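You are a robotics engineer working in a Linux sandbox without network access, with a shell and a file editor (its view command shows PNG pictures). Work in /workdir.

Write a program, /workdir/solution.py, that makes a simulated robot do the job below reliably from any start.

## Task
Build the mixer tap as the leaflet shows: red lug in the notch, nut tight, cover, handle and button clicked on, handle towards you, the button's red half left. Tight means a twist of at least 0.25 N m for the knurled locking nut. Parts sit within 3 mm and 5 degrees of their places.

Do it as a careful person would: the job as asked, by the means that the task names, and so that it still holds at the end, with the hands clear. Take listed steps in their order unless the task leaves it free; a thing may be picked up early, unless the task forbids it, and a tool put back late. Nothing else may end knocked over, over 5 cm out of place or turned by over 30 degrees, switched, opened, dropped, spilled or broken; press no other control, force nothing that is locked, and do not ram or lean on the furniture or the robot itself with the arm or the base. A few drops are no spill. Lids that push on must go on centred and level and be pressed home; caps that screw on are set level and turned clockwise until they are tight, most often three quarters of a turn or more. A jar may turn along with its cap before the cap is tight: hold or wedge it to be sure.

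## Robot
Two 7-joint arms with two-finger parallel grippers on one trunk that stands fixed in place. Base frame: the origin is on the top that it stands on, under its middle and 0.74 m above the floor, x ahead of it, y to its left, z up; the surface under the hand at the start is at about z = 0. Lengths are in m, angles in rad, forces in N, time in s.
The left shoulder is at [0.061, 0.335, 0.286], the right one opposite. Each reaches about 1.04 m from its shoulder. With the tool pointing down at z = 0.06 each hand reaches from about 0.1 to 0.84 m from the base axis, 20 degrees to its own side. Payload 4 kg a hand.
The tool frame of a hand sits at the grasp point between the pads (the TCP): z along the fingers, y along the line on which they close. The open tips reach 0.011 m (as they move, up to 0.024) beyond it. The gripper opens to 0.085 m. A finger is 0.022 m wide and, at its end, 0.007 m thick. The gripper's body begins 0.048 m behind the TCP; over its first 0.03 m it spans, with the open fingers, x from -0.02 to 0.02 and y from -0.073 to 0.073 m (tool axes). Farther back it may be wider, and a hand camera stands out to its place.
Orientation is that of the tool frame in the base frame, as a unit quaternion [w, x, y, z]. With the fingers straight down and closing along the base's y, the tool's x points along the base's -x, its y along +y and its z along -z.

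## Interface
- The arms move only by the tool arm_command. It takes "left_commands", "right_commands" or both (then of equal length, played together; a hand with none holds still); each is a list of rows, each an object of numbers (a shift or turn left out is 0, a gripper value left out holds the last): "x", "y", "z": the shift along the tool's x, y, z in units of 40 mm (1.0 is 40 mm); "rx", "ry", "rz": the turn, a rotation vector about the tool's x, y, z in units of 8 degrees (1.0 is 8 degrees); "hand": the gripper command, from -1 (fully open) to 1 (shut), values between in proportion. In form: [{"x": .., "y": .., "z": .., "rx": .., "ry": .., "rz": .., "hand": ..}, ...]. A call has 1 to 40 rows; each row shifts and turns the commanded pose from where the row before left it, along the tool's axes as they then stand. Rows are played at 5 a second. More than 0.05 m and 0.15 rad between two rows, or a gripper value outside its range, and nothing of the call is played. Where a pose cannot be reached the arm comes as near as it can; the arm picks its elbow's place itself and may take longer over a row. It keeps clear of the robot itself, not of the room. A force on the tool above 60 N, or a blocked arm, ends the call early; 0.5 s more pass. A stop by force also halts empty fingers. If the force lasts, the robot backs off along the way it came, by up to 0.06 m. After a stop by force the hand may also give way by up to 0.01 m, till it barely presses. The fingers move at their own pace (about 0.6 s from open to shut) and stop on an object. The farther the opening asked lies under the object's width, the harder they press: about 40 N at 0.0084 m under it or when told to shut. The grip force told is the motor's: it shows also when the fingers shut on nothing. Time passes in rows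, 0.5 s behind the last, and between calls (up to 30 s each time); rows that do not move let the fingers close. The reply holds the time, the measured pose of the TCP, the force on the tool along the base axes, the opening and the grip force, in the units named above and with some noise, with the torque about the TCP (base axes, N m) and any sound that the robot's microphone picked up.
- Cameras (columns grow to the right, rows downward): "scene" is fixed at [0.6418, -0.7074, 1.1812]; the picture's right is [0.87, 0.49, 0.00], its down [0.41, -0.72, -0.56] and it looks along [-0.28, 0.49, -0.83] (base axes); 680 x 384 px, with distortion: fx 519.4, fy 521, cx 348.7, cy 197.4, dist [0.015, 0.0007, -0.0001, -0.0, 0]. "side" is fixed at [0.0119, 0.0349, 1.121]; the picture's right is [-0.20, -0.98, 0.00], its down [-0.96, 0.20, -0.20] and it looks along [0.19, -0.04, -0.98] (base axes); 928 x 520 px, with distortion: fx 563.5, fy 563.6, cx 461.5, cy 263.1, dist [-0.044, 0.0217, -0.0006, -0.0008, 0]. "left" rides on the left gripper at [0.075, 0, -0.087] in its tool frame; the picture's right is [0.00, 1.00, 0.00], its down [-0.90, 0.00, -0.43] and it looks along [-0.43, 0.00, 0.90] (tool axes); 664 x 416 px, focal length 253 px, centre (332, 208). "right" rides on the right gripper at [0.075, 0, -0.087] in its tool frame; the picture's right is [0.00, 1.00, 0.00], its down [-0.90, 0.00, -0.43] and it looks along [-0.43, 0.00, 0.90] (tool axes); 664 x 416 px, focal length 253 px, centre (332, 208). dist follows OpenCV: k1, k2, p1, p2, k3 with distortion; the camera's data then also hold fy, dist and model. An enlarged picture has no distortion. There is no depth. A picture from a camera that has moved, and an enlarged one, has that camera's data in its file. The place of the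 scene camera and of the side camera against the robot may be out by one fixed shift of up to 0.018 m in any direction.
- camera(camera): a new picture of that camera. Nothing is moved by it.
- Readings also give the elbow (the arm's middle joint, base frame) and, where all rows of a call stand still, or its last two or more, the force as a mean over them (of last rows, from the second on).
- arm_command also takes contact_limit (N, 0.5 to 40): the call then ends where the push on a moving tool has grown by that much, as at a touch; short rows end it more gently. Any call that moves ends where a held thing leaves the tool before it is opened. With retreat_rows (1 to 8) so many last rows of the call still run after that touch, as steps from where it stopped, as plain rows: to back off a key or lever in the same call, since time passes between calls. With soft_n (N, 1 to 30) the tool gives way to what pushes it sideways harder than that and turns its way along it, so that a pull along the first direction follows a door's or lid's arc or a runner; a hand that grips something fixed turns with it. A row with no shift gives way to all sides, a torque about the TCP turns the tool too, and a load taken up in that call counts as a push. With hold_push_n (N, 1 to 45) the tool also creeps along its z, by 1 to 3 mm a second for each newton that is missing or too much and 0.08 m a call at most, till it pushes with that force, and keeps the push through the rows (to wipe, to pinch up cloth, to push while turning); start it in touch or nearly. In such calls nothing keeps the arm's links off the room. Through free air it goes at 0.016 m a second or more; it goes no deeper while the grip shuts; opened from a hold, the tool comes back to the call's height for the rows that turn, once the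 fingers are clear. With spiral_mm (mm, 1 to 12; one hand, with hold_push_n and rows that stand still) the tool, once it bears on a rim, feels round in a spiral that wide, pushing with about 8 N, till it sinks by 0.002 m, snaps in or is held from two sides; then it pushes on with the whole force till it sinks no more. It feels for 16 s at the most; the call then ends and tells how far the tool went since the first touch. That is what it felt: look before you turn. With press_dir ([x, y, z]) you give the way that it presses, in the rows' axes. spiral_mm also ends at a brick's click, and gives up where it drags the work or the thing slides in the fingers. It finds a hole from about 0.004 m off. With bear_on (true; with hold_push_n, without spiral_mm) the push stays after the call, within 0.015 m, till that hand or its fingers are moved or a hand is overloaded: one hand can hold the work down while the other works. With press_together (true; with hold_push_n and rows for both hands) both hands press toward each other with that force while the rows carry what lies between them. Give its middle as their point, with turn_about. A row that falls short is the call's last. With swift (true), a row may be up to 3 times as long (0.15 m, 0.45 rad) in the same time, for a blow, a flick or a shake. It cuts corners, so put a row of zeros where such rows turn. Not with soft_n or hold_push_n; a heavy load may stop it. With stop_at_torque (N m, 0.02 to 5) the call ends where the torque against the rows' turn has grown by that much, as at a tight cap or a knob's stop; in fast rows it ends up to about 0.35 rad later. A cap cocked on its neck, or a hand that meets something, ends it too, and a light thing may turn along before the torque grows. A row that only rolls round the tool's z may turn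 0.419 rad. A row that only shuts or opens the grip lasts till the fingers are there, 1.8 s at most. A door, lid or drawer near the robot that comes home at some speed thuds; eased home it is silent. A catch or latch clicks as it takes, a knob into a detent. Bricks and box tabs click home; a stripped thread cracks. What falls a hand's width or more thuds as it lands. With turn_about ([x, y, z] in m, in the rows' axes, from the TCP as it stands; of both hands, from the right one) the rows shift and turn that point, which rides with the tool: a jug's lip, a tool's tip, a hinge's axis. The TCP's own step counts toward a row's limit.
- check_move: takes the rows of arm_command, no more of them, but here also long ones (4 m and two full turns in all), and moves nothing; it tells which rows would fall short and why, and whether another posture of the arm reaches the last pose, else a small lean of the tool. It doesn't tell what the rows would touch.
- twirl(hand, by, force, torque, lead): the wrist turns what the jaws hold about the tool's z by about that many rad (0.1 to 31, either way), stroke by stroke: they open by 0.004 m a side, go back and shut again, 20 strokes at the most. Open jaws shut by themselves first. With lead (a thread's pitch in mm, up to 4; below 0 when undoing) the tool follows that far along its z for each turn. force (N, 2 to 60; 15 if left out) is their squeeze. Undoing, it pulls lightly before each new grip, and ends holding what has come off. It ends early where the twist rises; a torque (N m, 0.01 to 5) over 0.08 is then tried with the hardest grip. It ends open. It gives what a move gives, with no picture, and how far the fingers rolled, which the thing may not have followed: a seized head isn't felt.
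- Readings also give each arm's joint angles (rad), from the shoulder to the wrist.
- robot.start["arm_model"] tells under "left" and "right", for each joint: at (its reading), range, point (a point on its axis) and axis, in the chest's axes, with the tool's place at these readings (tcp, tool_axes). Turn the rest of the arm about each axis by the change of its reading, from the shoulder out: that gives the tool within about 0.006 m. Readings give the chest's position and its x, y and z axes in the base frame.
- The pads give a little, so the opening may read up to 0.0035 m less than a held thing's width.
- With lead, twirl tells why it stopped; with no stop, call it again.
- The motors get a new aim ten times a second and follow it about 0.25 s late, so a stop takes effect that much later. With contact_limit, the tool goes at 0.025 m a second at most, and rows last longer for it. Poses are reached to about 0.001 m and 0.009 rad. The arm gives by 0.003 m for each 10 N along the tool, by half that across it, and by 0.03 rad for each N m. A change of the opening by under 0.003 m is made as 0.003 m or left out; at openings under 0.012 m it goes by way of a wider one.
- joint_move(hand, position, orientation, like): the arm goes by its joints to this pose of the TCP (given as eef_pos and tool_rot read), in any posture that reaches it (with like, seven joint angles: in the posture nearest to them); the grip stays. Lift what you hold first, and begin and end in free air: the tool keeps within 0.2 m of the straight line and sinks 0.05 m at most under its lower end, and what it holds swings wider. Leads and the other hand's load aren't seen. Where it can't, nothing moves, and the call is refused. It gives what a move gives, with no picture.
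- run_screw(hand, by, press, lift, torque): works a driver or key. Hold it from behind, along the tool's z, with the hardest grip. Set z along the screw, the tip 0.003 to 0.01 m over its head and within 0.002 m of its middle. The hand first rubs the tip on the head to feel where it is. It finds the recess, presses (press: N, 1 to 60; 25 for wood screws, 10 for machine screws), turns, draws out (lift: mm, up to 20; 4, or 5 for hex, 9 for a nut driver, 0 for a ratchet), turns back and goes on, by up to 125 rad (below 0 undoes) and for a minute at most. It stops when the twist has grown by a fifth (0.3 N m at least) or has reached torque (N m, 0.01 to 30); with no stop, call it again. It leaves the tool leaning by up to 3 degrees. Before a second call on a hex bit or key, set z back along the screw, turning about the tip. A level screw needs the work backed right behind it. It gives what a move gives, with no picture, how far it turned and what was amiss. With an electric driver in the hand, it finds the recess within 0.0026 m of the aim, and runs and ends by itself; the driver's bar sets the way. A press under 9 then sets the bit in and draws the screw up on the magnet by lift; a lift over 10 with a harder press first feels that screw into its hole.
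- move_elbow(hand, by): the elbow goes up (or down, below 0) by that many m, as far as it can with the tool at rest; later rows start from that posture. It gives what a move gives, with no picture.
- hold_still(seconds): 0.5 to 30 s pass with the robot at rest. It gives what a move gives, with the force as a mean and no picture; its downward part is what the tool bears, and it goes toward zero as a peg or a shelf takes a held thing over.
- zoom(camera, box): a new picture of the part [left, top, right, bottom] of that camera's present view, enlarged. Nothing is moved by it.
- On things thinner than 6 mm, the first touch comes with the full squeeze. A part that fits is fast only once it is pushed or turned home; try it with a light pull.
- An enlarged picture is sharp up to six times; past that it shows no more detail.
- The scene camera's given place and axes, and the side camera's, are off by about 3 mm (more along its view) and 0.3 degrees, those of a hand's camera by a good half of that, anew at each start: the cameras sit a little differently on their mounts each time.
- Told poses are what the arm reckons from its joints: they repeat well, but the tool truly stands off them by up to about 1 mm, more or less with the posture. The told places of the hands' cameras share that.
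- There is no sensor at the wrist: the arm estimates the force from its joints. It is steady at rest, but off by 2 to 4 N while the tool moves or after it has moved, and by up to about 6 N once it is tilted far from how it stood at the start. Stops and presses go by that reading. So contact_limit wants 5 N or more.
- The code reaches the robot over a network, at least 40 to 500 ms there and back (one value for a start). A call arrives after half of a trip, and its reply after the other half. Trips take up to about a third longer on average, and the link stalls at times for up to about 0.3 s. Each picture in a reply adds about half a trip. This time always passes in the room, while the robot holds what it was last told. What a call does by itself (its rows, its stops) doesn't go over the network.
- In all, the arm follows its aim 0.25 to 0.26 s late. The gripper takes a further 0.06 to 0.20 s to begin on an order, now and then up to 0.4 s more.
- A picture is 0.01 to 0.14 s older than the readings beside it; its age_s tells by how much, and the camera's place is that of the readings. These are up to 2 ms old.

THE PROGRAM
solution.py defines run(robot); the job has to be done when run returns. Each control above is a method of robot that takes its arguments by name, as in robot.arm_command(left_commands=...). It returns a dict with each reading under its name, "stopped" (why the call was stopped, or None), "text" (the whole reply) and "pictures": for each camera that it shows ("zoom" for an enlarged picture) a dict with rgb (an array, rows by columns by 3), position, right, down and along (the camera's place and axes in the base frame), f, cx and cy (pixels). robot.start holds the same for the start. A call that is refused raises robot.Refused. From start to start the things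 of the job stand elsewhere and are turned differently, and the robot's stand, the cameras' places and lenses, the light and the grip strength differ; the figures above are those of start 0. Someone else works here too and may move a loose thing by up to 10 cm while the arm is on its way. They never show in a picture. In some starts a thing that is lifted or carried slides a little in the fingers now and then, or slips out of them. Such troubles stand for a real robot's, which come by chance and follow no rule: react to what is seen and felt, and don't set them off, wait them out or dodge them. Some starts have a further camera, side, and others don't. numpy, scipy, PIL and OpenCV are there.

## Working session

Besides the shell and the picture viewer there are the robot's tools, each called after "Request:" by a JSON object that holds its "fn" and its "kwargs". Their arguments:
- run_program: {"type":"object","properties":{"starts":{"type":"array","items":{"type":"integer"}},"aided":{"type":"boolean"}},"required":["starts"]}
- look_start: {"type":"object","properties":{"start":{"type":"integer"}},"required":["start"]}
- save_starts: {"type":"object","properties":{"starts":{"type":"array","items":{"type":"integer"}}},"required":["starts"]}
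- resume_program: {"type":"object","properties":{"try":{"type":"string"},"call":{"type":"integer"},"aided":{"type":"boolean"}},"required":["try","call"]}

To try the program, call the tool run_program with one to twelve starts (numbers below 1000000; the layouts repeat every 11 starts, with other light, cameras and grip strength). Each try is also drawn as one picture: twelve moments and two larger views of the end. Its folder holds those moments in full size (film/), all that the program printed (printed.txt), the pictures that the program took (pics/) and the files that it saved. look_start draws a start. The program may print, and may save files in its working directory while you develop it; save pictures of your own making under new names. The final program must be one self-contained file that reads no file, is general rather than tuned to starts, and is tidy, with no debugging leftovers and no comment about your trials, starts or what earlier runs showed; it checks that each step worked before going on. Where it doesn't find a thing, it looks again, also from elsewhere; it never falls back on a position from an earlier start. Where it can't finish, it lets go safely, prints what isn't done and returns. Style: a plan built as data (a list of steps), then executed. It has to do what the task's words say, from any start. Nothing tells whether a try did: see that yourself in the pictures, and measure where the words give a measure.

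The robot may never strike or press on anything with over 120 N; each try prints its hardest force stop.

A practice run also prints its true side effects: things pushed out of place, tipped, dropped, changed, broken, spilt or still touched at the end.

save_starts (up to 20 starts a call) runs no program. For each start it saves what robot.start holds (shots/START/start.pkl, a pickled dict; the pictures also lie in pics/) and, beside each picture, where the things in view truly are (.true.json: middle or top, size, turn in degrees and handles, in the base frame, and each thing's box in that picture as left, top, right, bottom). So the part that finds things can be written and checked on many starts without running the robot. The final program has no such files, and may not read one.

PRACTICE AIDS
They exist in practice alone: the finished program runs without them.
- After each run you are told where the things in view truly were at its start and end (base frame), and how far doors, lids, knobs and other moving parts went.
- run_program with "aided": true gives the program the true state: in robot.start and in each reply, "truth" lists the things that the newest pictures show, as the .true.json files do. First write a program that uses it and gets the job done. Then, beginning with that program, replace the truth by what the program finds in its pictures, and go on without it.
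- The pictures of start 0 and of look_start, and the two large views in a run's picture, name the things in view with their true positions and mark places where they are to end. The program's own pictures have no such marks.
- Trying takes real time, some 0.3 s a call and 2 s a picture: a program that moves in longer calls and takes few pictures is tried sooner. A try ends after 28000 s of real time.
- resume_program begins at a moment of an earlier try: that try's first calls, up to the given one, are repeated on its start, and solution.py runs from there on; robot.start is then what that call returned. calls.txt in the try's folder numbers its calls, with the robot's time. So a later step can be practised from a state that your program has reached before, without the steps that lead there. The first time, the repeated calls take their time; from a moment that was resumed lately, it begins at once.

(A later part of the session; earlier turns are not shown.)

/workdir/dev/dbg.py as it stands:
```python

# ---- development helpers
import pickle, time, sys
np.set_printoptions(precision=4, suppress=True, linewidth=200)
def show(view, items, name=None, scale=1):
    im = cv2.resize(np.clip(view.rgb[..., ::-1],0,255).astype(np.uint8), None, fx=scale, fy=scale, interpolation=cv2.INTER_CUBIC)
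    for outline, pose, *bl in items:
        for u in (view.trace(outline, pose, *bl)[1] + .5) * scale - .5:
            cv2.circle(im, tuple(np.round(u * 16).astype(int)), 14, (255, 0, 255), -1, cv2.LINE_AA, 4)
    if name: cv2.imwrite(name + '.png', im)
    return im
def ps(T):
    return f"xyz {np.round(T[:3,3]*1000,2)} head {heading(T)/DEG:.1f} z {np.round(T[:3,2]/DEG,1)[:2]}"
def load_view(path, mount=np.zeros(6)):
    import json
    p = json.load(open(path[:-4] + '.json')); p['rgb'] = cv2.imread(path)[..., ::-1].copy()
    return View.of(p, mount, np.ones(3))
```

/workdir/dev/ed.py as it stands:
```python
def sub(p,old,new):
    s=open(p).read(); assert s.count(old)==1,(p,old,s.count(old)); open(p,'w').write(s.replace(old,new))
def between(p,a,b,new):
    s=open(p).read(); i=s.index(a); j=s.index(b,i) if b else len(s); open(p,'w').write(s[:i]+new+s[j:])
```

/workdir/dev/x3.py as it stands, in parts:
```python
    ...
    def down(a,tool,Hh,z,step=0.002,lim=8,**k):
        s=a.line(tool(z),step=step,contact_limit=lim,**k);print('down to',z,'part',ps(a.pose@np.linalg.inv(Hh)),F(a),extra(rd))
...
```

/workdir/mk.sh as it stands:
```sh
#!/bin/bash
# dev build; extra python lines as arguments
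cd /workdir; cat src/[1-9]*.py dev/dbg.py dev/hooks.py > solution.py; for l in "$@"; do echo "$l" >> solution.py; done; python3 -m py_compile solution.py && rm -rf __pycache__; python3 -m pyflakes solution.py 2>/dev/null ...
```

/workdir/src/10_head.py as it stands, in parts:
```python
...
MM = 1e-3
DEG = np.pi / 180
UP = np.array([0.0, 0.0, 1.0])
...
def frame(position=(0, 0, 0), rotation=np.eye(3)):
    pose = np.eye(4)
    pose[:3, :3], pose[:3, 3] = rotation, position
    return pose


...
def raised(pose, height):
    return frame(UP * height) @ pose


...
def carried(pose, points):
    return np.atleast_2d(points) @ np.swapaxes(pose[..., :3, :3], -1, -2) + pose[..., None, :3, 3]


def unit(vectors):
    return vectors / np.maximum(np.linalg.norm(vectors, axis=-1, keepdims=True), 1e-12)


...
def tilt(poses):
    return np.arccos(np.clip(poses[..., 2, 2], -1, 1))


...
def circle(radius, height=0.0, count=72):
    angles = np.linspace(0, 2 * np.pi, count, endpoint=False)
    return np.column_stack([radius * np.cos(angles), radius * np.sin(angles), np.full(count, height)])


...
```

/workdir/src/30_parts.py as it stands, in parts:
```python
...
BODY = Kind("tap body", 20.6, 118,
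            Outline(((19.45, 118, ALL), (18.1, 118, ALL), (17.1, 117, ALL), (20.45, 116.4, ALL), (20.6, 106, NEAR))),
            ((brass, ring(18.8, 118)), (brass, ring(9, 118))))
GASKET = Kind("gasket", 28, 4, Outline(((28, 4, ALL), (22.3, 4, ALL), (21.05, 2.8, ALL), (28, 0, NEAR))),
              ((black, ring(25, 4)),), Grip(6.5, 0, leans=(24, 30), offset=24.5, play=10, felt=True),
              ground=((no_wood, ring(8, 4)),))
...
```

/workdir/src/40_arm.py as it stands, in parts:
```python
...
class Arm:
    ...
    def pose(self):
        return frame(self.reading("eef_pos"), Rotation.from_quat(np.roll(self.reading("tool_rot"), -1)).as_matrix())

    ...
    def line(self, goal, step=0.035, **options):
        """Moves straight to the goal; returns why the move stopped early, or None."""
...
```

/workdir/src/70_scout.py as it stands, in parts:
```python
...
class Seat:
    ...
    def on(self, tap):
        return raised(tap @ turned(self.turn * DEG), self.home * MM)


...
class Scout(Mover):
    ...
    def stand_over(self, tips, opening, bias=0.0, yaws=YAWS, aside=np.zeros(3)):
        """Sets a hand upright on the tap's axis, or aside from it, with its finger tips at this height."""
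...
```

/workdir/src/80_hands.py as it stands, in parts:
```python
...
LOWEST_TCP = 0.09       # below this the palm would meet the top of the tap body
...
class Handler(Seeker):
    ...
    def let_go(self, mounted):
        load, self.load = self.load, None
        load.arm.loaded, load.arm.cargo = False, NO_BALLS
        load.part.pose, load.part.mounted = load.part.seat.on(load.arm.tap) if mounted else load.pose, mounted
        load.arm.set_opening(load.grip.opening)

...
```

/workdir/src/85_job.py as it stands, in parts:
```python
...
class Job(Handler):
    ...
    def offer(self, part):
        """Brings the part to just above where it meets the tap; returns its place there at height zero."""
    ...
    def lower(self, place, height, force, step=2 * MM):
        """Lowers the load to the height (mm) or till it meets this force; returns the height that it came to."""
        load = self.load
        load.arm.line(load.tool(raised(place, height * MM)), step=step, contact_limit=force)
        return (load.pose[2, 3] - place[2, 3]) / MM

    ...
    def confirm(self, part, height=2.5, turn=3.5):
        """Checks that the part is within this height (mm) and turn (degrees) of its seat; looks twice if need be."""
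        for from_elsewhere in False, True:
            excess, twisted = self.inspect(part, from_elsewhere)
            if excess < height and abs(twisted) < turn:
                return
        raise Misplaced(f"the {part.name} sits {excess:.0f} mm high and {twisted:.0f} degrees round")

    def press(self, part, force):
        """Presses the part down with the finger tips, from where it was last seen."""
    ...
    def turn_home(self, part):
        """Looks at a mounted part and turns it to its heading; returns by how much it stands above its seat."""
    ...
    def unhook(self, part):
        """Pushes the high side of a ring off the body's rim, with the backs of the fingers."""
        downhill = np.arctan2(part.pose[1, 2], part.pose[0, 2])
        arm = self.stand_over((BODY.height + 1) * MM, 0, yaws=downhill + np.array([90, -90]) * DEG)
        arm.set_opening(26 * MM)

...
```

```bash
cd /workdir; for r in 060_start2 054_start4 058_start70 066_start96 064_start91 054_start3 055_start7 061_start19 055_start8 055_start12 058_start74 057_start59 060_start10 065_start10; do echo "$r: $(awk '/lower to 115.0/{f=1} /=== .*plinth/{f=0} f' runs/$r/log.txt | grep -E "seated_gasket|contact_limit': 15|take|\[0.39\]|!!" | sed -E 's/.*seated_gasket q ([0-9.]+).* z \[([^]]*)\] \| d \[[^]]* ([-0-9.]+) *\].*/<q\1 z(\2) h\3>/; s/.*take.*yaw ([-0-9]+).*/y\1/; s/.*contact_limit.*p\[[^]]* ([0-9.]+) *\].*/PRESS\1/; s/.*\[0.39\].*/UNHOOK/; s/!!.*/!!/' | tr '\n' ' ' | tr -s ' ' | cut -c1-420)"; done
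```

```text
060_start2: <q0.90 z( -3.5 -16.8) h78.2> y105 PRESS91.5 <q0.92 z(-1.5 11.5) h32.4> 
054_start4: <q0.85 z( 1.6 -13.4) h78.9> y180 PRESS91.1 <q0.85 z(0.3 0. ) h-0.1> 
058_start70: <q0.82 z( 7.5 -14.1) h78.9> y180 PRESS91.6 <q0.83 z( 0.2 -0. ) h-0.6> 
066_start96: <q0.61 z( 7.9 -13.5) h79.3> y90 PRESS92.2 <q0.82 z( 0.1 -0.2) h-0.2> 
064_start91: <q0.83 z(-14.9 -1.2) h79.5> y180 PRESS91.9 <q0.84 z(-10.9 1.3) h29.3> 
054_start3: <q0.91 z( -8. -12.) h79.6> y180 PRESS92. <q0.87 z(0.2 0. ) h-0.7> 
055_start7: <q0.88 z(11.9 8.6) h79.7> y180 PRESS87.7 <q0.78 z(0.2 0. ) h-0.3> 
061_start19: <q0.86 z(-11.7 18.7) h79.9> y32 UNHOOK <q0.88 z(-11.2 18.4) h80.2> y15 PRESS88.7 <q0.84 z(-11. -8.1) h20.6> 
055_start8: <q0.85 z(-11. -21.7) h80.> y153 UNHOOK <q0.85 z(-11.7 -20.6) h79.9> y150 PRESS123.6 <q0.80 z( -8.8 -30.4) h79.6> y90 <q0.33 z( -7.1 -26.6) h78.7> y150 <q0.80 z( -8.8 -30.3) h79.9> !! <q0.80 z( -8.9 -30.4) h79.9> y164 UNHOOK <q0.86 z(0.2 0. ) h-0.3> 
055_start12: <q0.87 z( 13.7 -13.3) h80.1> y46 UNHOOK <q0.82 z( 12.8 -12.4) h79.7> y45 PRESS89.5 <q0.88 z(-0.1 -0.1) h-0.6> 
058_start74: <q0.74 z(-28.4 -6.9) h80.3> y104 UNHOOK <q0.77 z( 9.5 25.4) h80.5> y90 PRESS141. <q0.83 z( 8.8 25.2) h81.1> y30 <q0.86 z( 7.9 25.9) h80.9> !! <q0.86 z( 7.8 25.9) h80.8> y-17 UNHOOK <q0.79 z( 6.1 28.7) h80.4> y0 PRESS108.9 <q0.24 z(-13. 24.5) h75.9> y-60 <q0.20 z(-14. 23.9) h75.5> y0 <q0.25 z(-9.5 -0.8) h49.2> !! y-21 y170 y170 y-160 y-5 y30 y125 y76 <q0.83 z(-0. 0.1) h-0.8> 
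057_start59: <q0.85 z( 9.4 -15.3) h80.5> y-148 UNHOOK <q0.78 z( 8.5 -13.5) h80.2> y-165 PRESS90. <q0.82 z( 0.2 -0. ) h-0.3> 
060_start10: <q0.83 z(-16.4 9.3) h80.5> y60 UNHOOK <q0.71 z(-14.9 8.2) h80.1> y45 PRESS90. <q0.69 z(-0.1 -0.1) h-0.3> 
065_start10: <q0.85 z(-12.7 16.6) h80.8> y-143 UNHOOK <q0.75 z(-10.5 16.7) h80.6> y-150 PRESS91.9 <q0.77 z(0.2 0. ) h-0.4> 
```

```bash
cd /workdir; python3 - <<'E'
exec(open('dev/ed.py').read())
between('src/85_job.py','    def unhook(self, part):','    def slide_on','''    def unhook(self, part):
        """Rubs the high side of a ring outwards and down past the body's rim, with the shut fingers."""
        crest = max(carried(part.pose, circle(part.kind.radius, part.kind.height) * MM), key=itemgetter(2))
        aside = (crest - self.worker.tap[:3, 3]) * [1, 1, 0]
        arm = self.stand_over(crest[2] + 2 * MM, 0, 0, np.arctan2(*aside[1::-1]) + np.array([90, -90]) * DEG, aside)
        end = unit(aside) * (BODY.radius + 8) * MM + UP * (BODY.height - 2) * MM
        arm.line(frame(end - aside - UP * crest[2]) @ arm.aim, step=MM, contact_limit=8)

    def tamp(self, part):
        """Presses down a ring that hangs on the tube. Below the fingers' reach, the next ring takes it along."""
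        allowed = max(3, LOWEST_TCP / MM - 14 - part.seat.home - part.kind.height)
        excess = self.turn_home(part)
        if part.pose[2, 3] + BODY.radius * MM * np.tan(tilt(part.pose)) > (BODY.height - 1.5) * MM:
            self.unhook(part)
            excess = self.turn_home(part)
        if excess > allowed:
            self.press(part, 15)
            self.confirm(part, allowed)

    def drop_on(self, part):
        """For the ring that is held by its wall, where a finger can't pass the rim. Let go, it slides down."""
        if not part.mounted:
            self.lower(self.offer(part), part.seat.meets, 6, MM)
            self.let_go(mounted=True)
        self.tamp(part)

''')
E
for r in 066_start99 058_start74 055_start8 061_start19 065_start10; do echo $r $(grep -B4 -m1 "seated_gasket" runs/$r/log.txt | grep -o "#[0-9]*" | tail -1) $(grep "gasket on the body (call" runs/$r/log.txt) $(ls runs/$r/state3.pkl) ; done; sed -n 95,100p runs/066_start99/calls.txt | cut -c1-200
cat > dev/hook1.py <<'E'
STOP=4
def TWEAK(job):
    g=list(job.parts.values())[0];g.mounted=True;g.kind=GASKET;g.pose=g.seat.on(job.tap)
    job.worker=min(job.arms,key=lambda a:np.linalg.norm((a.pose-job.tap)[:2,3]))
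E
./mk.sh "$(cat dev/hook1.py)" "RESUME=('runs/066_start99',3)"
```

```text
066_start99 #98 === 3 gasket on the body (call 69, t 88, real 142) runs/066_start99/state3.pkl
058_start74 #97 === 2 gasket on the body (call 69, t 88, real 146) runs/058_start74/state3.pkl
055_start8 #136 === 2 gasket on the body (call 69, t 103, real 182) runs/055_start8/state3.pkl
061_start19 #266 === 2 gasket on the body (call 69, t 85, real 86) runs/061_start19/state3.pkl
065_start10 #197 === 3 gasket on the body (call 80, t 104, real 82) runs/065_start10/state3.pkl
95 120.5 s arm_command
96 121.4 s arm_command
97 122.2 s arm_command
98 123.6 s arm_command
99 123.6 s zoom
100 126.1 s arm_command
```

Request:
{"fn": "resume_program", "kwargs": {"try": "runs/066_start99", "call": 98}}

```text
start 99: the program ran to its end; ended at 164 s after 23 calls; force stops 0; side effects: none; picture: runs/067_start99/film.png
truly, at the start (base frame, m): base gasket middle [0.299, 0.277, 0.016], turned -103.0 degrees; plinth ring middle [0.454, 0.182, 0.007], turned -124.0 degrees; slide ring middle [0.281, 0.193, 0.016], turned -103.0 degrees; swivel spout middle [0.135, -0.094, 0.025], turned 175.0 degrees; slide ring middle [0.262, 0.109, 0.016], turned -103.0 degrees; valve cartridge middle [0.385, -0.094, 0.036], turned 128.0 degrees; knurled locking nut middle [0.179, 0.221, 0.008], turned -7.0 degrees; dome cover middle [0.334, -0.371, 0.012], turned 140.0 degrees; tap handle middle [0.205, -0.274, 0.017], turned 72.0 degrees; hot and cold button middle [0.342, -0.294, 0.006], turned -140.0 degrees; ring rest middle [0.281, 0.193, 0.007], turned -103.0 degrees; mixer tap leaflet middle [0.596, -0.151, 0.133], turned -97.0 degrees; tap carton middle [0.63, 0.37, 0.035], turned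 -86.0 degrees
truly, at the end (base frame, m): base gasket middle [0.254, -0.1, 0.032], turned -54.0 degrees; plinth ring middle [0.454, 0.182, 0.007], turned -124.0 degrees; slide ring middle [0.279, 0.193, 0.016], turned -102.0 degrees; swivel spout middle [0.135, -0.094, 0.025], turned 175.0 degrees; slide ring middle [0.262, 0.109, 0.016], turned -102.0 degrees; valve cartridge middle [0.385, -0.094, 0.036], turned 128.0 degrees; knurled locking nut middle [0.179, 0.221, 0.008], turned -7.0 degrees; dome cover middle [0.334, -0.371, 0.012], turned 140.0 degrees; tap handle middle [0.205, -0.274, 0.017], turned 72.0 degrees; hot and cold button middle [0.342, -0.294, 0.006], turned -140.0 degrees; ring rest middle [0.279, 0.193, 0.007], turned -102.0 degrees; mixer tap leaflet middle [0.596, -0.151, 0.133], turned -97.0 degrees; prop block middle [0.225, -0.423, 0.017], turned -90.0 degrees
The tap is built.
```

```bash
cd /workdir; cut -c1-170 runs/067_start99/log.txt | head -32; mkdir -p runs/tmp74 runs/tmp8; cp runs/058_start74/state2.pkl runs/tmp74/state3.pkl; cp runs/055_start8/state2.pkl runs/tmp8/state3.pkl; ./mk.sh "$(cat dev/hook1.py)" "RESUME=('runs/tmp74',3)"; sed -n 96,98p runs/058_start74/calls.txt;  sed -n 135,137p runs/055_start8/calls.txt
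```

```text
=== 3 gasket on the body (call 0, t 124, real 37)
    f001_seated_gasket q 0.83 xyz [253.84 -98.63 110.65] head -175.9 z [-19.2  21.1] | d [-1.6  2.  80.9] 29.8deg
  inspect gasket 80.9 mm 0.0 deg
   #2 t127 r arm_c5  p[267.8 -82.1 290.3] F[-1.2  1.4 -1.2] w85.1 
   #4 t134 r joint0  p[ 268.5 -115.6  289.7] F[-1.2 -0.4 -0.6] w85.1 
  take right cost 0.20 yaw 40 lean 0 swivel -0.00
   #6 t136 r arm_c1 [1.0] p[ 268.4 -115.5  289.5] F[-2.  -0.4 -1.3] w0.0 
   #7 t137 r arm_c4  p[ 268.  -115.4  174.1] F[-0.5  0.3 -0.4] w0.0 
   #8 t138 r arm_c1  p[ 268.  -115.7  153.7] F[-1.7  0.3  0. ] w0.0 
   #9 t142 r arm_c15 {'contact_limit': 8} p[ 273.8 -122.6  142. ] F[-0.6 -0.3 -1.1] w0.0 
   #10 t142 r arm_c2  p[ 273.2 -122.6  168.5] F[ 0.4  0.6 -1.5] w0.0 
   #11 t144 r arm_c1 [-1.0] p[ 273.4 -122.5  168.3] F[ 0.2  0.4 -1.5] w85.1 
    f002_seated_gasket q 0.69 xyz [ 255.59 -100.75  108.3 ] head -179.3 z [-11.8   1.3] | d [ 0.2 -0.1 78.6] 11.9deg
  inspect gasket 78.6 mm 0.0 deg
   #13 t147 r arm_c5  p[ 273.6 -123.3  290.3] F[-0.4  0.7 -0.6] w85.1 
   #15 t149 r joint0  p[ 255.2 -100.6  290.3] F[-0.3  0.8 -0.8] w85.1 
  take right cost 0.12 yaw 15 lean 0 swivel -0.00
   #17 t151 r arm_c1 [-0.06] p[ 255.1 -100.6  290. ] F[ 0.4  0.4 -1.2] w45.1 
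   #18 t152 r arm_c4  p[ 255.4 -100.9  164.6] F[-0.2 -0.7  0.9] w45.1 
   #19 t153 r arm_c1  p[ 255.8 -100.6  145. ] F[-1.4 -0.6 -0.4] w45.1 
   #20 t161 r arm_c40 {'contact_limit': 15} p[ 255.7 -101.    88.6] F[-1.1 -0.2 -0.6] w45.1 
   #21 t163 r arm_c4  p[ 255.3 -100.8  166.8] F[-0.4  1.  -0.5] w45.1 
   #22 t164 r arm_c1 [-1.0] p[ 255.3 -100.8  166.9] F[-0.9 -0.1 -1. ] w85.1 
    f003_seated_gasket q 0.80 xyz [ 254.63 -101.09   29.4 ] head -180.0 z [-0.1 -0.2] | d [-0.8 -0.4 -0.3] 0.2deg
  inspect gasket -0.3 mm 0.0 deg
=== 4 plinth ring on the gasket (call 23, t 164, real 53)
=== 5 lower slide ring on (call 23, t 164, real 53)
=== 6 room made for the spout (call 23, t 164, real 53)
=== 7 spout on (call 23, t 164, real 53)
=== 8 upper slide ring on (call 23, t 164, real 53)
=== 9 cartridge in, its red lug in the notch (call 23, t 164, real 53)
=== 10 nut tight (call 23, t 164, real 53)
96 124.5 s arm_command
97 125.8 s arm_command
98 125.9 s zoom
135 229.7 s arm_command
136 231.1 s arm_command
137 231.3 s zoom
```

Request:
{"fn": "resume_program", "kwargs": {"try": "runs/058_start74", "call": 97}}

```text
start 74: the program ran to its end; ended at 143 s after 12 calls; force stops 0; side effects: none; picture: runs/068_start74/film.png
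truly, at the start (base frame, m): base gasket middle [0.214, 0.234, 0.016], turned -91.0 degrees; plinth ring middle [0.412, 0.079, 0.007], turned 0.0 degrees; slide ring middle [0.213, 0.148, 0.016], turned -91.0 degrees; swivel spout middle [0.082, -0.157, 0.025], turned -178.0 degrees; slide ring middle [0.212, 0.062, 0.016], turned -91.0 degrees; valve cartridge middle [0.294, 0.062, 0.036], turned 72.0 degrees; knurled locking nut middle [0.147, -0.017, 0.008], turned 103.0 degrees; dome cover middle [0.278, -0.322, 0.012], turned -118.0 degrees; tap handle middle [0.344, -0.195, 0.017], turned -155.0 degrees; hot and cold button middle [0.417, -0.357, 0.006], turned -107.0 degrees; mixer tap leaflet middle [0.588, -0.048, 0.133], turned -82.0 degrees; ring rest middle [0.213, 0.148, 0.007], turned -91.0 degrees; tap carton middle [0.63, 0.37, 0.035], turned -86.0 degrees
truly, at the end (base frame, m): base gasket middle [0.254, -0.1, 0.032], turned -47.0 degrees; plinth ring middle [0.412, 0.079, 0.007], turned 0.0 degrees; slide ring middle [0.213, 0.147, 0.016], turned -91.0 degrees; swivel spout middle [0.082, -0.157, 0.025], turned -178.0 degrees; slide ring middle [0.212, 0.061, 0.016], turned -91.0 degrees; valve cartridge middle [0.294, 0.062, 0.036], turned 72.0 degrees; knurled locking nut middle [0.147, -0.017, 0.008], turned 103.0 degrees; dome cover middle [0.278, -0.322, 0.012], turned -118.0 degrees; tap handle middle [0.344, -0.195, 0.017], turned -155.0 degrees; hot and cold button middle [0.417, -0.357, 0.006], turned -107.0 degrees; ring rest middle [0.213, 0.147, 0.007], turned -91.0 degrees; mixer tap leaflet middle [0.588, -0.048, 0.133], turned -82.0 degrees; prop block middle [0.225, -0.423, 0.017], turned -90.0 degrees
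The tap is built.
```

```bash
cd /workdir; grep -E "seated|contact" runs/068_start74/log.txt | cut -c1-170;  ./mk.sh "$(cat dev/hook1.py)" "RESUME=('runs/tmp8',3)"
```

```text
    f001_seated_gasket q 0.71 xyz [ 253.2  -101.18  109.97] head 177.8 z [-27.8  -7.4] | d [-1.5 -0.7 80. ] 30.2deg
   #9 t140 r arm_c15 {'contact_limit': 8} p[281.7 -93.6 141.5] F[-0.8  1.4 -0.2] w0.0 
    f002_seated_gasket q 0.84 xyz [ 254.21 -101.17   29.77] head -180.0 z [ 0.  -0.1] | d [-0.5 -0.6 -0.2] 0.1deg
```

Request:
{"fn": "resume_program", "kwargs": {"try": "runs/055_start8", "call": 136}}

```text
start 8: the program ran to its end; ended at 247 s after 12 calls; force stops 0; side effects: none; picture: runs/069_start8/film.png
truly, at the start (base frame, m): base gasket middle [0.214, 0.234, 0.016], turned -91.0 degrees; plinth ring middle [0.412, 0.079, 0.007], turned 0.0 degrees; slide ring middle [0.213, 0.148, 0.016], turned -91.0 degrees; swivel spout middle [0.083, -0.157, 0.025], turned -178.0 degrees; slide ring middle [0.212, 0.062, 0.016], turned -91.0 degrees; valve cartridge middle [0.294, 0.062, 0.036], turned 72.0 degrees; knurled locking nut middle [0.147, -0.017, 0.008], turned 103.0 degrees; dome cover middle [0.278, -0.321, 0.012], turned -118.0 degrees; tap handle middle [0.345, -0.195, 0.017], turned -155.0 degrees; hot and cold button middle [0.417, -0.357, 0.006], turned -107.0 degrees; mixer tap leaflet middle [0.588, -0.047, 0.133], turned -82.0 degrees; ring rest middle [0.213, 0.148, 0.007], turned -91.0 degrees
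truly, at the end (base frame, m): base gasket middle [0.254, -0.1, 0.032], turned -33.0 degrees; plinth ring middle [0.412, 0.079, 0.007], turned 0.0 degrees; slide ring middle [0.215, 0.147, 0.016], turned -90.0 degrees; swivel spout middle [0.083, -0.157, 0.025], turned -178.0 degrees; slide ring middle [0.214, 0.06, 0.016], turned -90.0 degrees; valve cartridge middle [0.294, 0.062, 0.036], turned 72.0 degrees; knurled locking nut middle [0.147, -0.017, 0.008], turned 103.0 degrees; dome cover middle [0.278, -0.321, 0.012], turned -118.0 degrees; tap handle middle [0.345, -0.195, 0.017], turned -155.0 degrees; hot and cold button middle [0.417, -0.357, 0.006], turned -107.0 degrees; ring rest middle [0.215, 0.147, 0.007], turned -90.0 degrees; mixer tap leaflet middle [0.588, -0.047, 0.133], turned -82.0 degrees; prop block middle [0.225, -0.423, 0.017], turned -90.0 degrees
The tap is built.
```

```bash
cd /workdir; grep -E "seated|contact" runs/069_start8/log.txt | cut -c1-170;  ./mk.sh "$(cat dev/hook1.py)" "RESUME=('runs/066_start99',3)"
```

```text
    f001_seated_gasket q 0.84 xyz [ 254.11 -100.83  110.25] head 177.7 z [-11.  -21.7] | d [-0.1 -0.7 80.1] 25.1deg
   #9 t244 r arm_c12 {'contact_limit': 8} p[266.2 -74.  142.1] F[-2.6 -0.7  0.4] w0.0 
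    f002_seated_gasket q 0.83 xyz [253.59 -99.96  30.02] head 179.6 z [ 0.2 -0.1] | d [-0.6  0.2 -0.2] 0.5deg
```

Request:
{"fn": "resume_program", "kwargs": {"try": "runs/066_start99", "call": 152}}

```text
start 99: the program ran to its end; ended at 434 s after 120 calls; force stops 0; side effects: none; picture: runs/070_start99/film.png
truly, at the start (base frame, m): base gasket middle [0.299, 0.277, 0.016], turned -103.0 degrees; plinth ring middle [0.454, 0.182, 0.007], turned -124.0 degrees; slide ring middle [0.281, 0.193, 0.016], turned -103.0 degrees; swivel spout middle [0.135, -0.094, 0.025], turned 175.0 degrees; slide ring middle [0.262, 0.109, 0.016], turned -103.0 degrees; valve cartridge middle [0.385, -0.094, 0.036], turned 128.0 degrees; knurled locking nut middle [0.179, 0.221, 0.008], turned -7.0 degrees; dome cover middle [0.334, -0.371, 0.012], turned 140.0 degrees; tap handle middle [0.205, -0.274, 0.017], turned 72.0 degrees; hot and cold button middle [0.342, -0.294, 0.006], turned -140.0 degrees; ring rest middle [0.281, 0.193, 0.007], turned -103.0 degrees; mixer tap leaflet middle [0.596, -0.151, 0.133], turned -97.0 degrees; tap carton middle [0.63, 0.37, 0.035], turned -86.0 degrees
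truly, at the end (base frame, m): base gasket middle [0.255, -0.099, 0.032], turned -53.0 degrees; plinth ring middle [0.454, 0.182, 0.007], turned -124.0 degrees; slide ring middle [0.279, 0.193, 0.016], turned -102.0 degrees; swivel spout middle [0.135, -0.094, 0.025], turned 175.0 degrees; slide ring middle [0.262, 0.109, 0.016], turned -102.0 degrees; valve cartridge middle [0.385, -0.094, 0.036], turned 128.0 degrees; knurled locking nut middle [0.179, 0.221, 0.008], turned -7.0 degrees; dome cover middle [0.334, -0.371, 0.012], turned 140.0 degrees; tap handle middle [0.205, -0.274, 0.017], turned 72.0 degrees; hot and cold button middle [0.342, -0.294, 0.006], turned -140.0 degrees; ring rest middle [0.279, 0.193, 0.007], turned -102.0 degrees; mixer tap leaflet middle [0.596, -0.151, 0.133], turned -97.0 degrees; prop block middle [0.225, -0.423, 0.017], turned -90.0 degrees
gasket on the body: the gasket isn't to be seen on the tap
gasket on the body: the gasket isn't in the fingers
gasket on the body: the gasket sits 80 mm high and 0 degrees round
The tap is built.
```

```bash
cd /workdir; grep -E "seated|contact|tumbled|!!|take" runs/070_start99/log.txt | cut -c1-170; grep -n "def seated" -A32 src/30_parts.py
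```

```text
    f001_seated_gasket q 0.27 xyz [257.74 -99.61 107.74] head -178.8 z [-23.2   4.8] | d [ 2.3  1.  78. ] 24.4deg
  take right cost 0.06 yaw -15 lean 0 swivel -0.00
    f002_seated_gasket q 0.22 xyz [ 255.38 -101.78  110.68] head -178.4 z [-12.   12.1] | d [-0.1 -1.1 80.9] 17.3deg
  take right cost 0.06 yaw -75 lean 0 swivel -0.00
    f003_seated_gasket q 0.20 xyz [256.35 -99.6   28.95] head 178.3 z [-0.1  0. ] | d [ 0.9  1.  -0.8] 1.9deg
!! gasket on the body: the gasket isn't to be seen on the tap
  take right cost 0.06 yaw -22 lean 0 swivel -0.00
  take right cost -0.91 yaw 170 lean 0 swivel -0.00
    f004_tumbled_gasket q 0.14 spot [ 209. -111.    0.] xyz [243. -91.  72.] tilt 67 17s
  take right cost -0.92 yaw -160 lean 0 swivel -0.00
    f005_tumbled_gasket q 0.00 spot [249. -56.   0.] xyz [257. -87.  53.] tilt 94 15s
  take right cost -1.31 yaw -160 lean 0 swivel -0.00
    f006_tumbled_gasket q 0.80 spot [ 255. -101.   83.] xyz [253. -99. 111.] tilt 37 16s
  take right cost 4.09 yaw 62 lean 37 swivel -0.00
   #68 t369 r arm_c11 {'contact_limit': 6} p[ 259.  -101.6  149.4] F[0.6 0.6 0.5] w16.3 
   #69 t370 r arm_c4 {'contact_limit': 6} p[ 258.6 -101.3  141.8] F[ 0.2  0.  -0.3] w16.3 
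!! gasket on the body: the gasket isn't in the fingers
    f013_seated_gasket q 0.76 xyz [253.02 -99.43 113.19] head -179.3 z [-12.9   6.9] | d [-2.4  1.2 83.4] 14.8deg
  take right cost 0.06 yaw 59 lean 0 swivel -0.00
   #83 t387 r arm_c10 {'contact_limit': 8} p[ 279.5 -115.7  142.2] F[-0.5  0.2 -0.3] w0.0 
    f014_seated_gasket q 0.87 xyz [ 254.93 -100.62  109.8 ] head -177.4 z [-19.8  12.6] | d [-0.5  0.  80.1] 24.2deg
  take right cost 0.07 yaw 45 lean 0 swivel -0.00
   #95 t401 r arm_c40 {'contact_limit': 15} p[ 256.2 -100.1  142.2] F[-0.7  0.6  0. ] w44.4 stopped in row 11 (right hand): TOUCH
    f015_seated_gasket q 0.82 xyz [ 255.46 -100.8   109.46] head -179.9 z [-15.9  -0.2] | d [ 0.  -0.2 79.7] 16.1deg
  take right cost 0.06 yaw -15 lean 0 swivel -0.00
    f016_seated_gasket q 0.87 xyz [ 255.57 -100.64  109.54] head -180.0 z [-16.   -0.3] | d [ 0.1  0.  79.8] 16.2deg
!! gasket on the body: the gasket sits 80 mm high and 0 degrees round
    f017_seated_gasket q 0.87 xyz [ 255.54 -100.72  109.48] head -179.8 z [-16.   -0.3] | d [ 0.1 -0.1 79.7] 16.2deg
  take right cost 0.10 yaw 0 lean 0 swivel -0.00
   #117 t431 r arm_c40 {'contact_limit': 15} p[ 255.4 -100.8   88.5] F[-0.7  0.7  0.5] w44.8 
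    f018_seated_gasket q 0.84 xyz [ 254.94 -100.42   29.28] head -179.5 z [-0.2 -0.1] | d [-0.5  0.2 -0.5] 0.4deg
!! The tap is built.
262:def seated(view, kind, expected, reach):
263-    """Fits a part on the tap's axis, up to reach above its place, where it may also hang aslant or on the rim."""
264-    tube = np.append(expected[:2, 3], [BODY.height * MM, 20.5 * MM])
265-    level = [raised(expected, height) for height in np.arange(-3 * MM, reach, 1.5 * MM)]
266-    aslant = [guess @ twist((0, 0, 0, *turn)) for guess in level[3::2] for turn in circle(9 * DEG, count=8)]
267-    hooked = [raised(expected, tube[2] - tube[3] * np.tan(slope) - expected[2, 3]) @ twist((0, 0, 0, *turn))
268-              for slope in np.array([14, 19, 24, 29]) * DEG for turn in circle(slope, count=24)]
269-    fits = []
270-    for guesses in level[:8], level + aslant, hooked:
271-        pose = scan(view, Outline(kind.outline.circles), guesses, (0.7 + 1.5 * (guesses is hooked)) * MM, tube=tube)
272-        if kind.marks:
273-            pose = scan(view, kind.outline, turns_of(view, kind, pose, kind.marks), 0.5 * MM, tube=tube)
274-        rocking, aside = 0.01 + tilt(pose) / 4, (0.3 + 2 * tilt(pose)) * MM
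275-        pose, quality = refine([view], kind.outline, pose, (aside, aside, 2 * MM, rocking, rocking, 0.05), tube)
276-        sunk = pose[2, 3] - kind.radius * MM * np.sin(tilt(pose)) < expected[2, 3] - 3 * MM
277-        fits.append((pose, 0 if sunk else quality * ramp(painted(view, kind.paints[:1], pose), 0, 0.25)))
278-        if fits[0][1] > kind.sure + 0.1:
279-            break
280-    return max(fits, key=itemgetter(1))
281-
282-
283-def swivelled(view, kind, expected):
284-    """Fits the heading of a part of which only the limb shows."""
285-    outline = replace(kind.outline, circles=())
286-    pose = scan(view, outline, [expected @ turned(angle) for angle in np.arange(0, 360, 0.5) * DEG], 0.2 * MM)
287-    return pose, refine([view], outline, pose, (MM, MM, MM, 0.01, 0.01, 0.01))[1]
288-
289-
```

```bash
cd /workdir; python3 - <<'E'
exec(open('dev/ed.py').read())
between('src/85_job.py','    def unhook(self, part):','    def drop_on','''    def unhook(self, part):
        """Rubs the high side of a ring outwards and down past the body's rim, with the shut fingers."""
        crest = max(carried(part.pose, circle(part.kind.radius, part.kind.height) * MM), key=itemgetter(2))
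        aside = (crest - self.worker.tap[:3, 3]) * [1, 1, 0]
        yaws = np.arctan2(aside[1], aside[0]) + np.array([90, -90]) * DEG
        arm = self.stand_over(crest[2] + 2 * MM, 0, yaws=yaws, aside=aside)
        beside_rim = unit(aside) * (BODY.radius + 8.5) * MM + UP * BODY.height * MM
        arm.line(frame(beside_rim - aside - UP * (crest[2] + 2 * MM)) @ arm.aim, step=MM, contact_limit=8)
        arm.line(raised(arm.aim, -8 * MM), step=MM, contact_limit=8)

    def tamp(self, part):
        """Presses down a ring that hangs on the tube. Below the fingers' reach, the next ring takes it along."""
        allowed = max(3, LOWEST_TCP / MM - 14 - part.seat.home - part.kind.height)
        excess = self.turn_home(part)
        for _ in range(3):
            if part.pose[2, 3] + BODY.radius * MM * np.tan(tilt(part.pose)) > (BODY.height - 1.5) * MM:
                self.unhook(part)
                excess = self.turn_home(part)
        if excess > allowed:
            self.press(part, 15)
            self.confirm(part, allowed)

''')
sub('src/30_parts.py','np.array([14, 19, 24, 29]) * DEG','np.arange(14, 40, 5) * DEG')
E
./mk.sh "$(cat dev/hook1.py)" "RESUME=('runs/066_start99',3)"
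```

```text
(no output)
```

Request:
{"fn": "resume_program", "kwargs": {"try": "runs/066_start99", "call": 152}}

```text
start 99: the program ran to its end; ended at 502 s after 156 calls; force stops 0; side effects: none; picture: runs/071_start99/film.png
truly, at the start (base frame, m): base gasket middle [0.299, 0.277, 0.016], turned -103.0 degrees; plinth ring middle [0.454, 0.182, 0.007], turned -124.0 degrees; slide ring middle [0.281, 0.193, 0.016], turned -103.0 degrees; swivel spout middle [0.135, -0.094, 0.025], turned 175.0 degrees; slide ring middle [0.262, 0.109, 0.016], turned -103.0 degrees; valve cartridge middle [0.385, -0.094, 0.036], turned 128.0 degrees; knurled locking nut middle [0.179, 0.221, 0.008], turned -7.0 degrees; dome cover middle [0.334, -0.371, 0.012], turned 140.0 degrees; tap handle middle [0.205, -0.274, 0.017], turned 72.0 degrees; hot and cold button middle [0.342, -0.294, 0.006], turned -140.0 degrees; ring rest middle [0.281, 0.193, 0.007], turned -103.0 degrees; mixer tap leaflet middle [0.596, -0.151, 0.133], turned -97.0 degrees; tap carton middle [0.63, 0.37, 0.035], turned -86.0 degrees
truly, at the end (base frame, m): base gasket middle [0.255, -0.1, 0.032], turned -8.0 degrees; plinth ring middle [0.454, 0.182, 0.007], turned -124.0 degrees; slide ring middle [0.279, 0.193, 0.016], turned -102.0 degrees; swivel spout middle [0.135, -0.094, 0.025], turned 175.0 degrees; slide ring middle [0.262, 0.109, 0.016], turned -102.0 degrees; valve cartridge middle [0.385, -0.094, 0.036], turned 128.0 degrees; knurled locking nut middle [0.179, 0.221, 0.008], turned -7.0 degrees; dome cover middle [0.334, -0.371, 0.012], turned 140.0 degrees; tap handle middle [0.205, -0.274, 0.017], turned 72.0 degrees; hot and cold button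 middle [0.342, -0.294, 0.006], turned -140.0 degrees; prop block middle [0.225, -0.423, 0.017], turned -90.0 degrees; ring rest middle [0.279, 0.193, 0.007], turned -102.0 degrees; mixer tap leaflet middle [0.596, -0.151, 0.133], turned -97.0 degrees
gasket on the body: the gasket isn't to be seen on the tap
The tap is built.
```

```bash
cd /workdir; grep -E "seated|contact|tumbled|!!|take" runs/071_start99/log.txt | cut -c1-170
```

```text
    f001_seated_gasket q 0.51 xyz [ 252.56 -101.06  101.98] head -171.7 z [-28.5  21.2] | d [-2.9 -0.4 72.2] 38.4deg
  take right cost 0.11 yaw 44 lean 0 swivel -0.00
   #9 t210 r arm_c14 {'contact_limit': 8} p[ 275.4 -121.6  141.8] F[-1.3 -0.2 -0.3] w0.0 
   #10 t212 r arm_c9 {'contact_limit': 8} p[ 275.1 -121.9  135.7] F[-1.2 -0.4  5.9] w0.0 
    f002_seated_gasket q 0.40 xyz [ 255.28 -103.21  100.76] head -176.2 z [ 10.5 -34.5] | d [-0.2 -2.6 71. ] 39.0deg
  take right cost 0.06 yaw -15 lean 0 swivel -0.00
    f003_seated_gasket q 0.55 xyz [ 257.36 -103.43  108.4 ] head 175.6 z [20.8 21.2] | d [ 1.9 -2.8 78.7] 31.2deg
  take right cost 0.32 yaw -37 lean 0 swivel -0.00
   #29 t236 r arm_c13 {'contact_limit': 8} p[ 238.  -124.   142.3] F[-0.7 -0.6  0.8] w0.0 
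   #30 t238 r arm_c9 {'contact_limit': 8} p[ 238.1 -124.6  135.6] F[ 0.3 -2.2  3.8] w0.0 
    f004_seated_gasket q 0.21 xyz [ 256.26 -104.37  101.8 ] head -172.2 z [ 25.7 -26.3] | d [ 0.8 -3.7 72.1] 39.9deg
  take right cost 0.07 yaw 30 lean 0 swivel -0.00
    f005_seated_gasket q 0.19 xyz [ 253.43 -100.35  106.56] head -178.0 z [  7.5 -26.4] | d [-2.   0.3 76.8] 28.6deg
  take right cost 0.06 yaw -30 lean 0 swivel -0.00
    f006_seated_gasket q 0.20 xyz [ 254.67 -103.07  112.85] head -179.9 z [-13.1  -2.3] | d [-0.8 -2.4 83.1] 13.4deg
!! gasket on the body: the gasket isn't to be seen on the tap
  take right cost 0.04 yaw -22 lean 0 swivel -0.00
  take right cost -0.93 yaw -175 lean 0 swivel -0.00
    f007_tumbled_gasket q 0.23 spot [ 226. -122.    0.] xyz [ 245. -119.   77.] tilt 80 13s
  take right cost -0.90 yaw -175 lean 0 swivel -0.00
    f008_tumbled_gasket q 0.01 spot [ 312. -108.    0.] xyz [ 314. -142.   27.] tilt 73 17s
  take right cost -1.61 yaw -175 lean 0 swivel -0.00
    f009_tumbled_gasket q 0.67 spot [ 255. -101.   83.] xyz [ 251. -117.  100.] tilt 79 16s
  take right cost 4.55 yaw 47 lean 47 swivel -0.00
   #97 t395 r arm_c11 {'contact_limit': 6} p[ 271.  -147.1  102.6] F[ 0.8 -0.8 -1. ] w16.3 
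   #98 t396 r arm_c4 {'contact_limit': 6} p[ 271.1 -147.    95.1] F[-0.6 -0.4 -1.4] w16.3 
   #105 t409 r arm_c14 {'contact_limit': 6} p[409.7  59.1  24.6] F[-1.2  0.8  3.2] w5.9 
  take right cost 0.09 yaw 5 lean 0 swivel -0.00
  take right cost -1.40 yaw -160 lean 0 swivel -0.00
    f016_tumbled_gasket q 0.86 spot [401.  33.  -0.] xyz [401.  33.   0.] tilt 0 21s
  take left cost 1.48 yaw -4 lean 24 swivel 0.00
   #139 t483 l arm_c6 {'contact_limit': 6} p[392.8   9.4  26.8] F[-1.8  0.1  1.7] w16.6 stopped in row 6 (left hand): TOUCH
   #152 t499 l arm_c6 {'contact_limit': 6} p[ 236.1 -117.4  144.6] F[-0.8 -1.6  3.2] w5.9 
    f028_seated_gasket q 0.90 xyz [ 253.53 -100.7    30.26] head 179.8 z [0.  0.1] | d [-0.1 -0.2 -0.1] 0.4deg
!! The tap is built.
```

```bash
cd /workdir && ls && wc -l src/*.py && cat build.sh mk.sh && cat dev/sum.sh && python3 dev/lint.py; grep -n "def unhook" -A45 src/85_job.py
```

```text
build.sh
dev
mk.sh
my
pics
runs
shots
solution.py
src
src_bak_ctx5
src_bak_ctx6
src_bak_ctx7
src_bak_ctx8
src_bak_ctx8b
src_bak_ctx9
src_old1
src_old2
start0
   122 src/10_head.py
    72 src/15_colour.py
   225 src/20_vision.py
   289 src/30_parts.py
   163 src/35_fallen.py
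   231 src/40_arm.py
   113 src/50_room.py
    64 src/60_mover.py
   245 src/70_scout.py
   117 src/75_seeker.py
   236 src/80_hands.py
   179 src/85_job.py
    58 src/90_plan.py
  2114 total
#!/bin/bash
# usage: build.sh files...  -> solution.py
cd /workdir; cat "$@" > solution.py; python3 -m py_compile solution.py && rm -rf __pycache__
#!/bin/bash
# dev build; extra python lines as arguments
cd /workdir; cat src/[1-9]*.py dev/dbg.py dev/hooks.py > solution.py; for l in "$@"; do echo "$l" >> solution.py; done; python3 -m py_compile solution.py && rm -rf __pycache__; python3 -m pyflakes solution.py 2>/dev/null | head
#!/bin/bash
# per-run summary of retries and refusals
for r in /workdir/runs/$1_start*; do echo "$(basename $r) checks $(grep -c CHECK $r/log.txt) refused $(grep -c REFUSED $r/log.txt) tumbled $(grep -c '_tumbled' $r/log.txt) maxcost $(grep -o 'cost [0-9.]*' $r/log.txt | cut -d' ' -f2 | sort -n | tail -1) maxF $(grep -vE 'contact_limit|twirl|hold_push' $r/log.txt | grep -o 'F\[[^]]*\]' | tr -d 'F[]' | awk '{f=sqrt($1*$1+$2*$2+$3*$3); if(f>m)m=f} END{printf "%.0f",m}')"; done
unused def run
2114 lines
76:    def unhook(self, part):
77-        """Rubs the high side of a ring outwards and down past the body's rim, with the shut fingers."""
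78-        crest = max(carried(part.pose, circle(part.kind.radius, part.kind.height) * MM), key=itemgetter(2))
79-        aside = (crest - self.worker.tap[:3, 3]) * [1, 1, 0]
80-        yaws = np.arctan2(aside[1], aside[0]) + np.array([90, -90]) * DEG
81-        arm = self.stand_over(crest[2] + 2 * MM, 0, yaws=yaws, aside=aside)
82-        beside_rim = unit(aside) * (BODY.radius + 8.5) * MM + UP * BODY.height * MM
83-        arm.line(frame(beside_rim - aside - UP * (crest[2] + 2 * MM)) @ arm.aim, step=MM, contact_limit=8)
84-        arm.line(raised(arm.aim, -8 * MM), step=MM, contact_limit=8)
85-
86-    def tamp(self, part):
87-        """Presses down a ring that hangs on the tube. Below the fingers' reach, the next ring takes it along."""
88-        allowed = max(3, LOWEST_TCP / MM - 14 - part.seat.home - part.kind.height)
89-        excess = self.turn_home(part)
90-        for _ in range(3):
91-            if part.pose[2, 3] + BODY.radius * MM * np.tan(tilt(part.pose)) > (BODY.height - 1.5) * MM:
92-                self.unhook(part)
93-                excess = self.turn_home(part)
94-        if excess > allowed:
95-            self.press(part, 15)
96-            self.confirm(part, allowed)
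97-
98-    def drop_on(self, part):
99-        """For the ring that is held by its wall, where a finger can't pass the rim. Let go, it slides down."""
100-        if not part.mounted:
101-            self.lower(self.offer(part), part.seat.meets, 6, MM)
102-            self.let_go(mounted=True)
103-        self.tamp(part)
104-
105-    def slide_on(self, part):
106-        """Leads a ring down the body as far as the hand can go with it."""
107-        if not part.mounted:
108-            place, load, seat = self.offer(part), self.load, part.seat
109-            deepest = max(seat.home + (1.5 - load.tips if load.tips < -1 else -2),
110-                          (LOWEST_TCP - load.tool(place)[2, 3]) / MM)
111-            self.enter(place, np.clip(deepest + 2, seat.meets - 7, seat.meets - 3.5), 2)
112-            if deepest < seat.meets - 12:
113-                self.lower(place, deepest, 12, 4 * MM)
114-            self.let_go(mounted=True)
115-        self.tamp(part)
116-
117-    def clear_below(self, spout):
118-        """Puts aside the parts that would be out of reach under the mounted spout."""
119-        limb = carried_balls(spout.seat.on(self.tap), spout.kind.limb_balls)
120-        if self.load:
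121-            self.set_down(limb)
```

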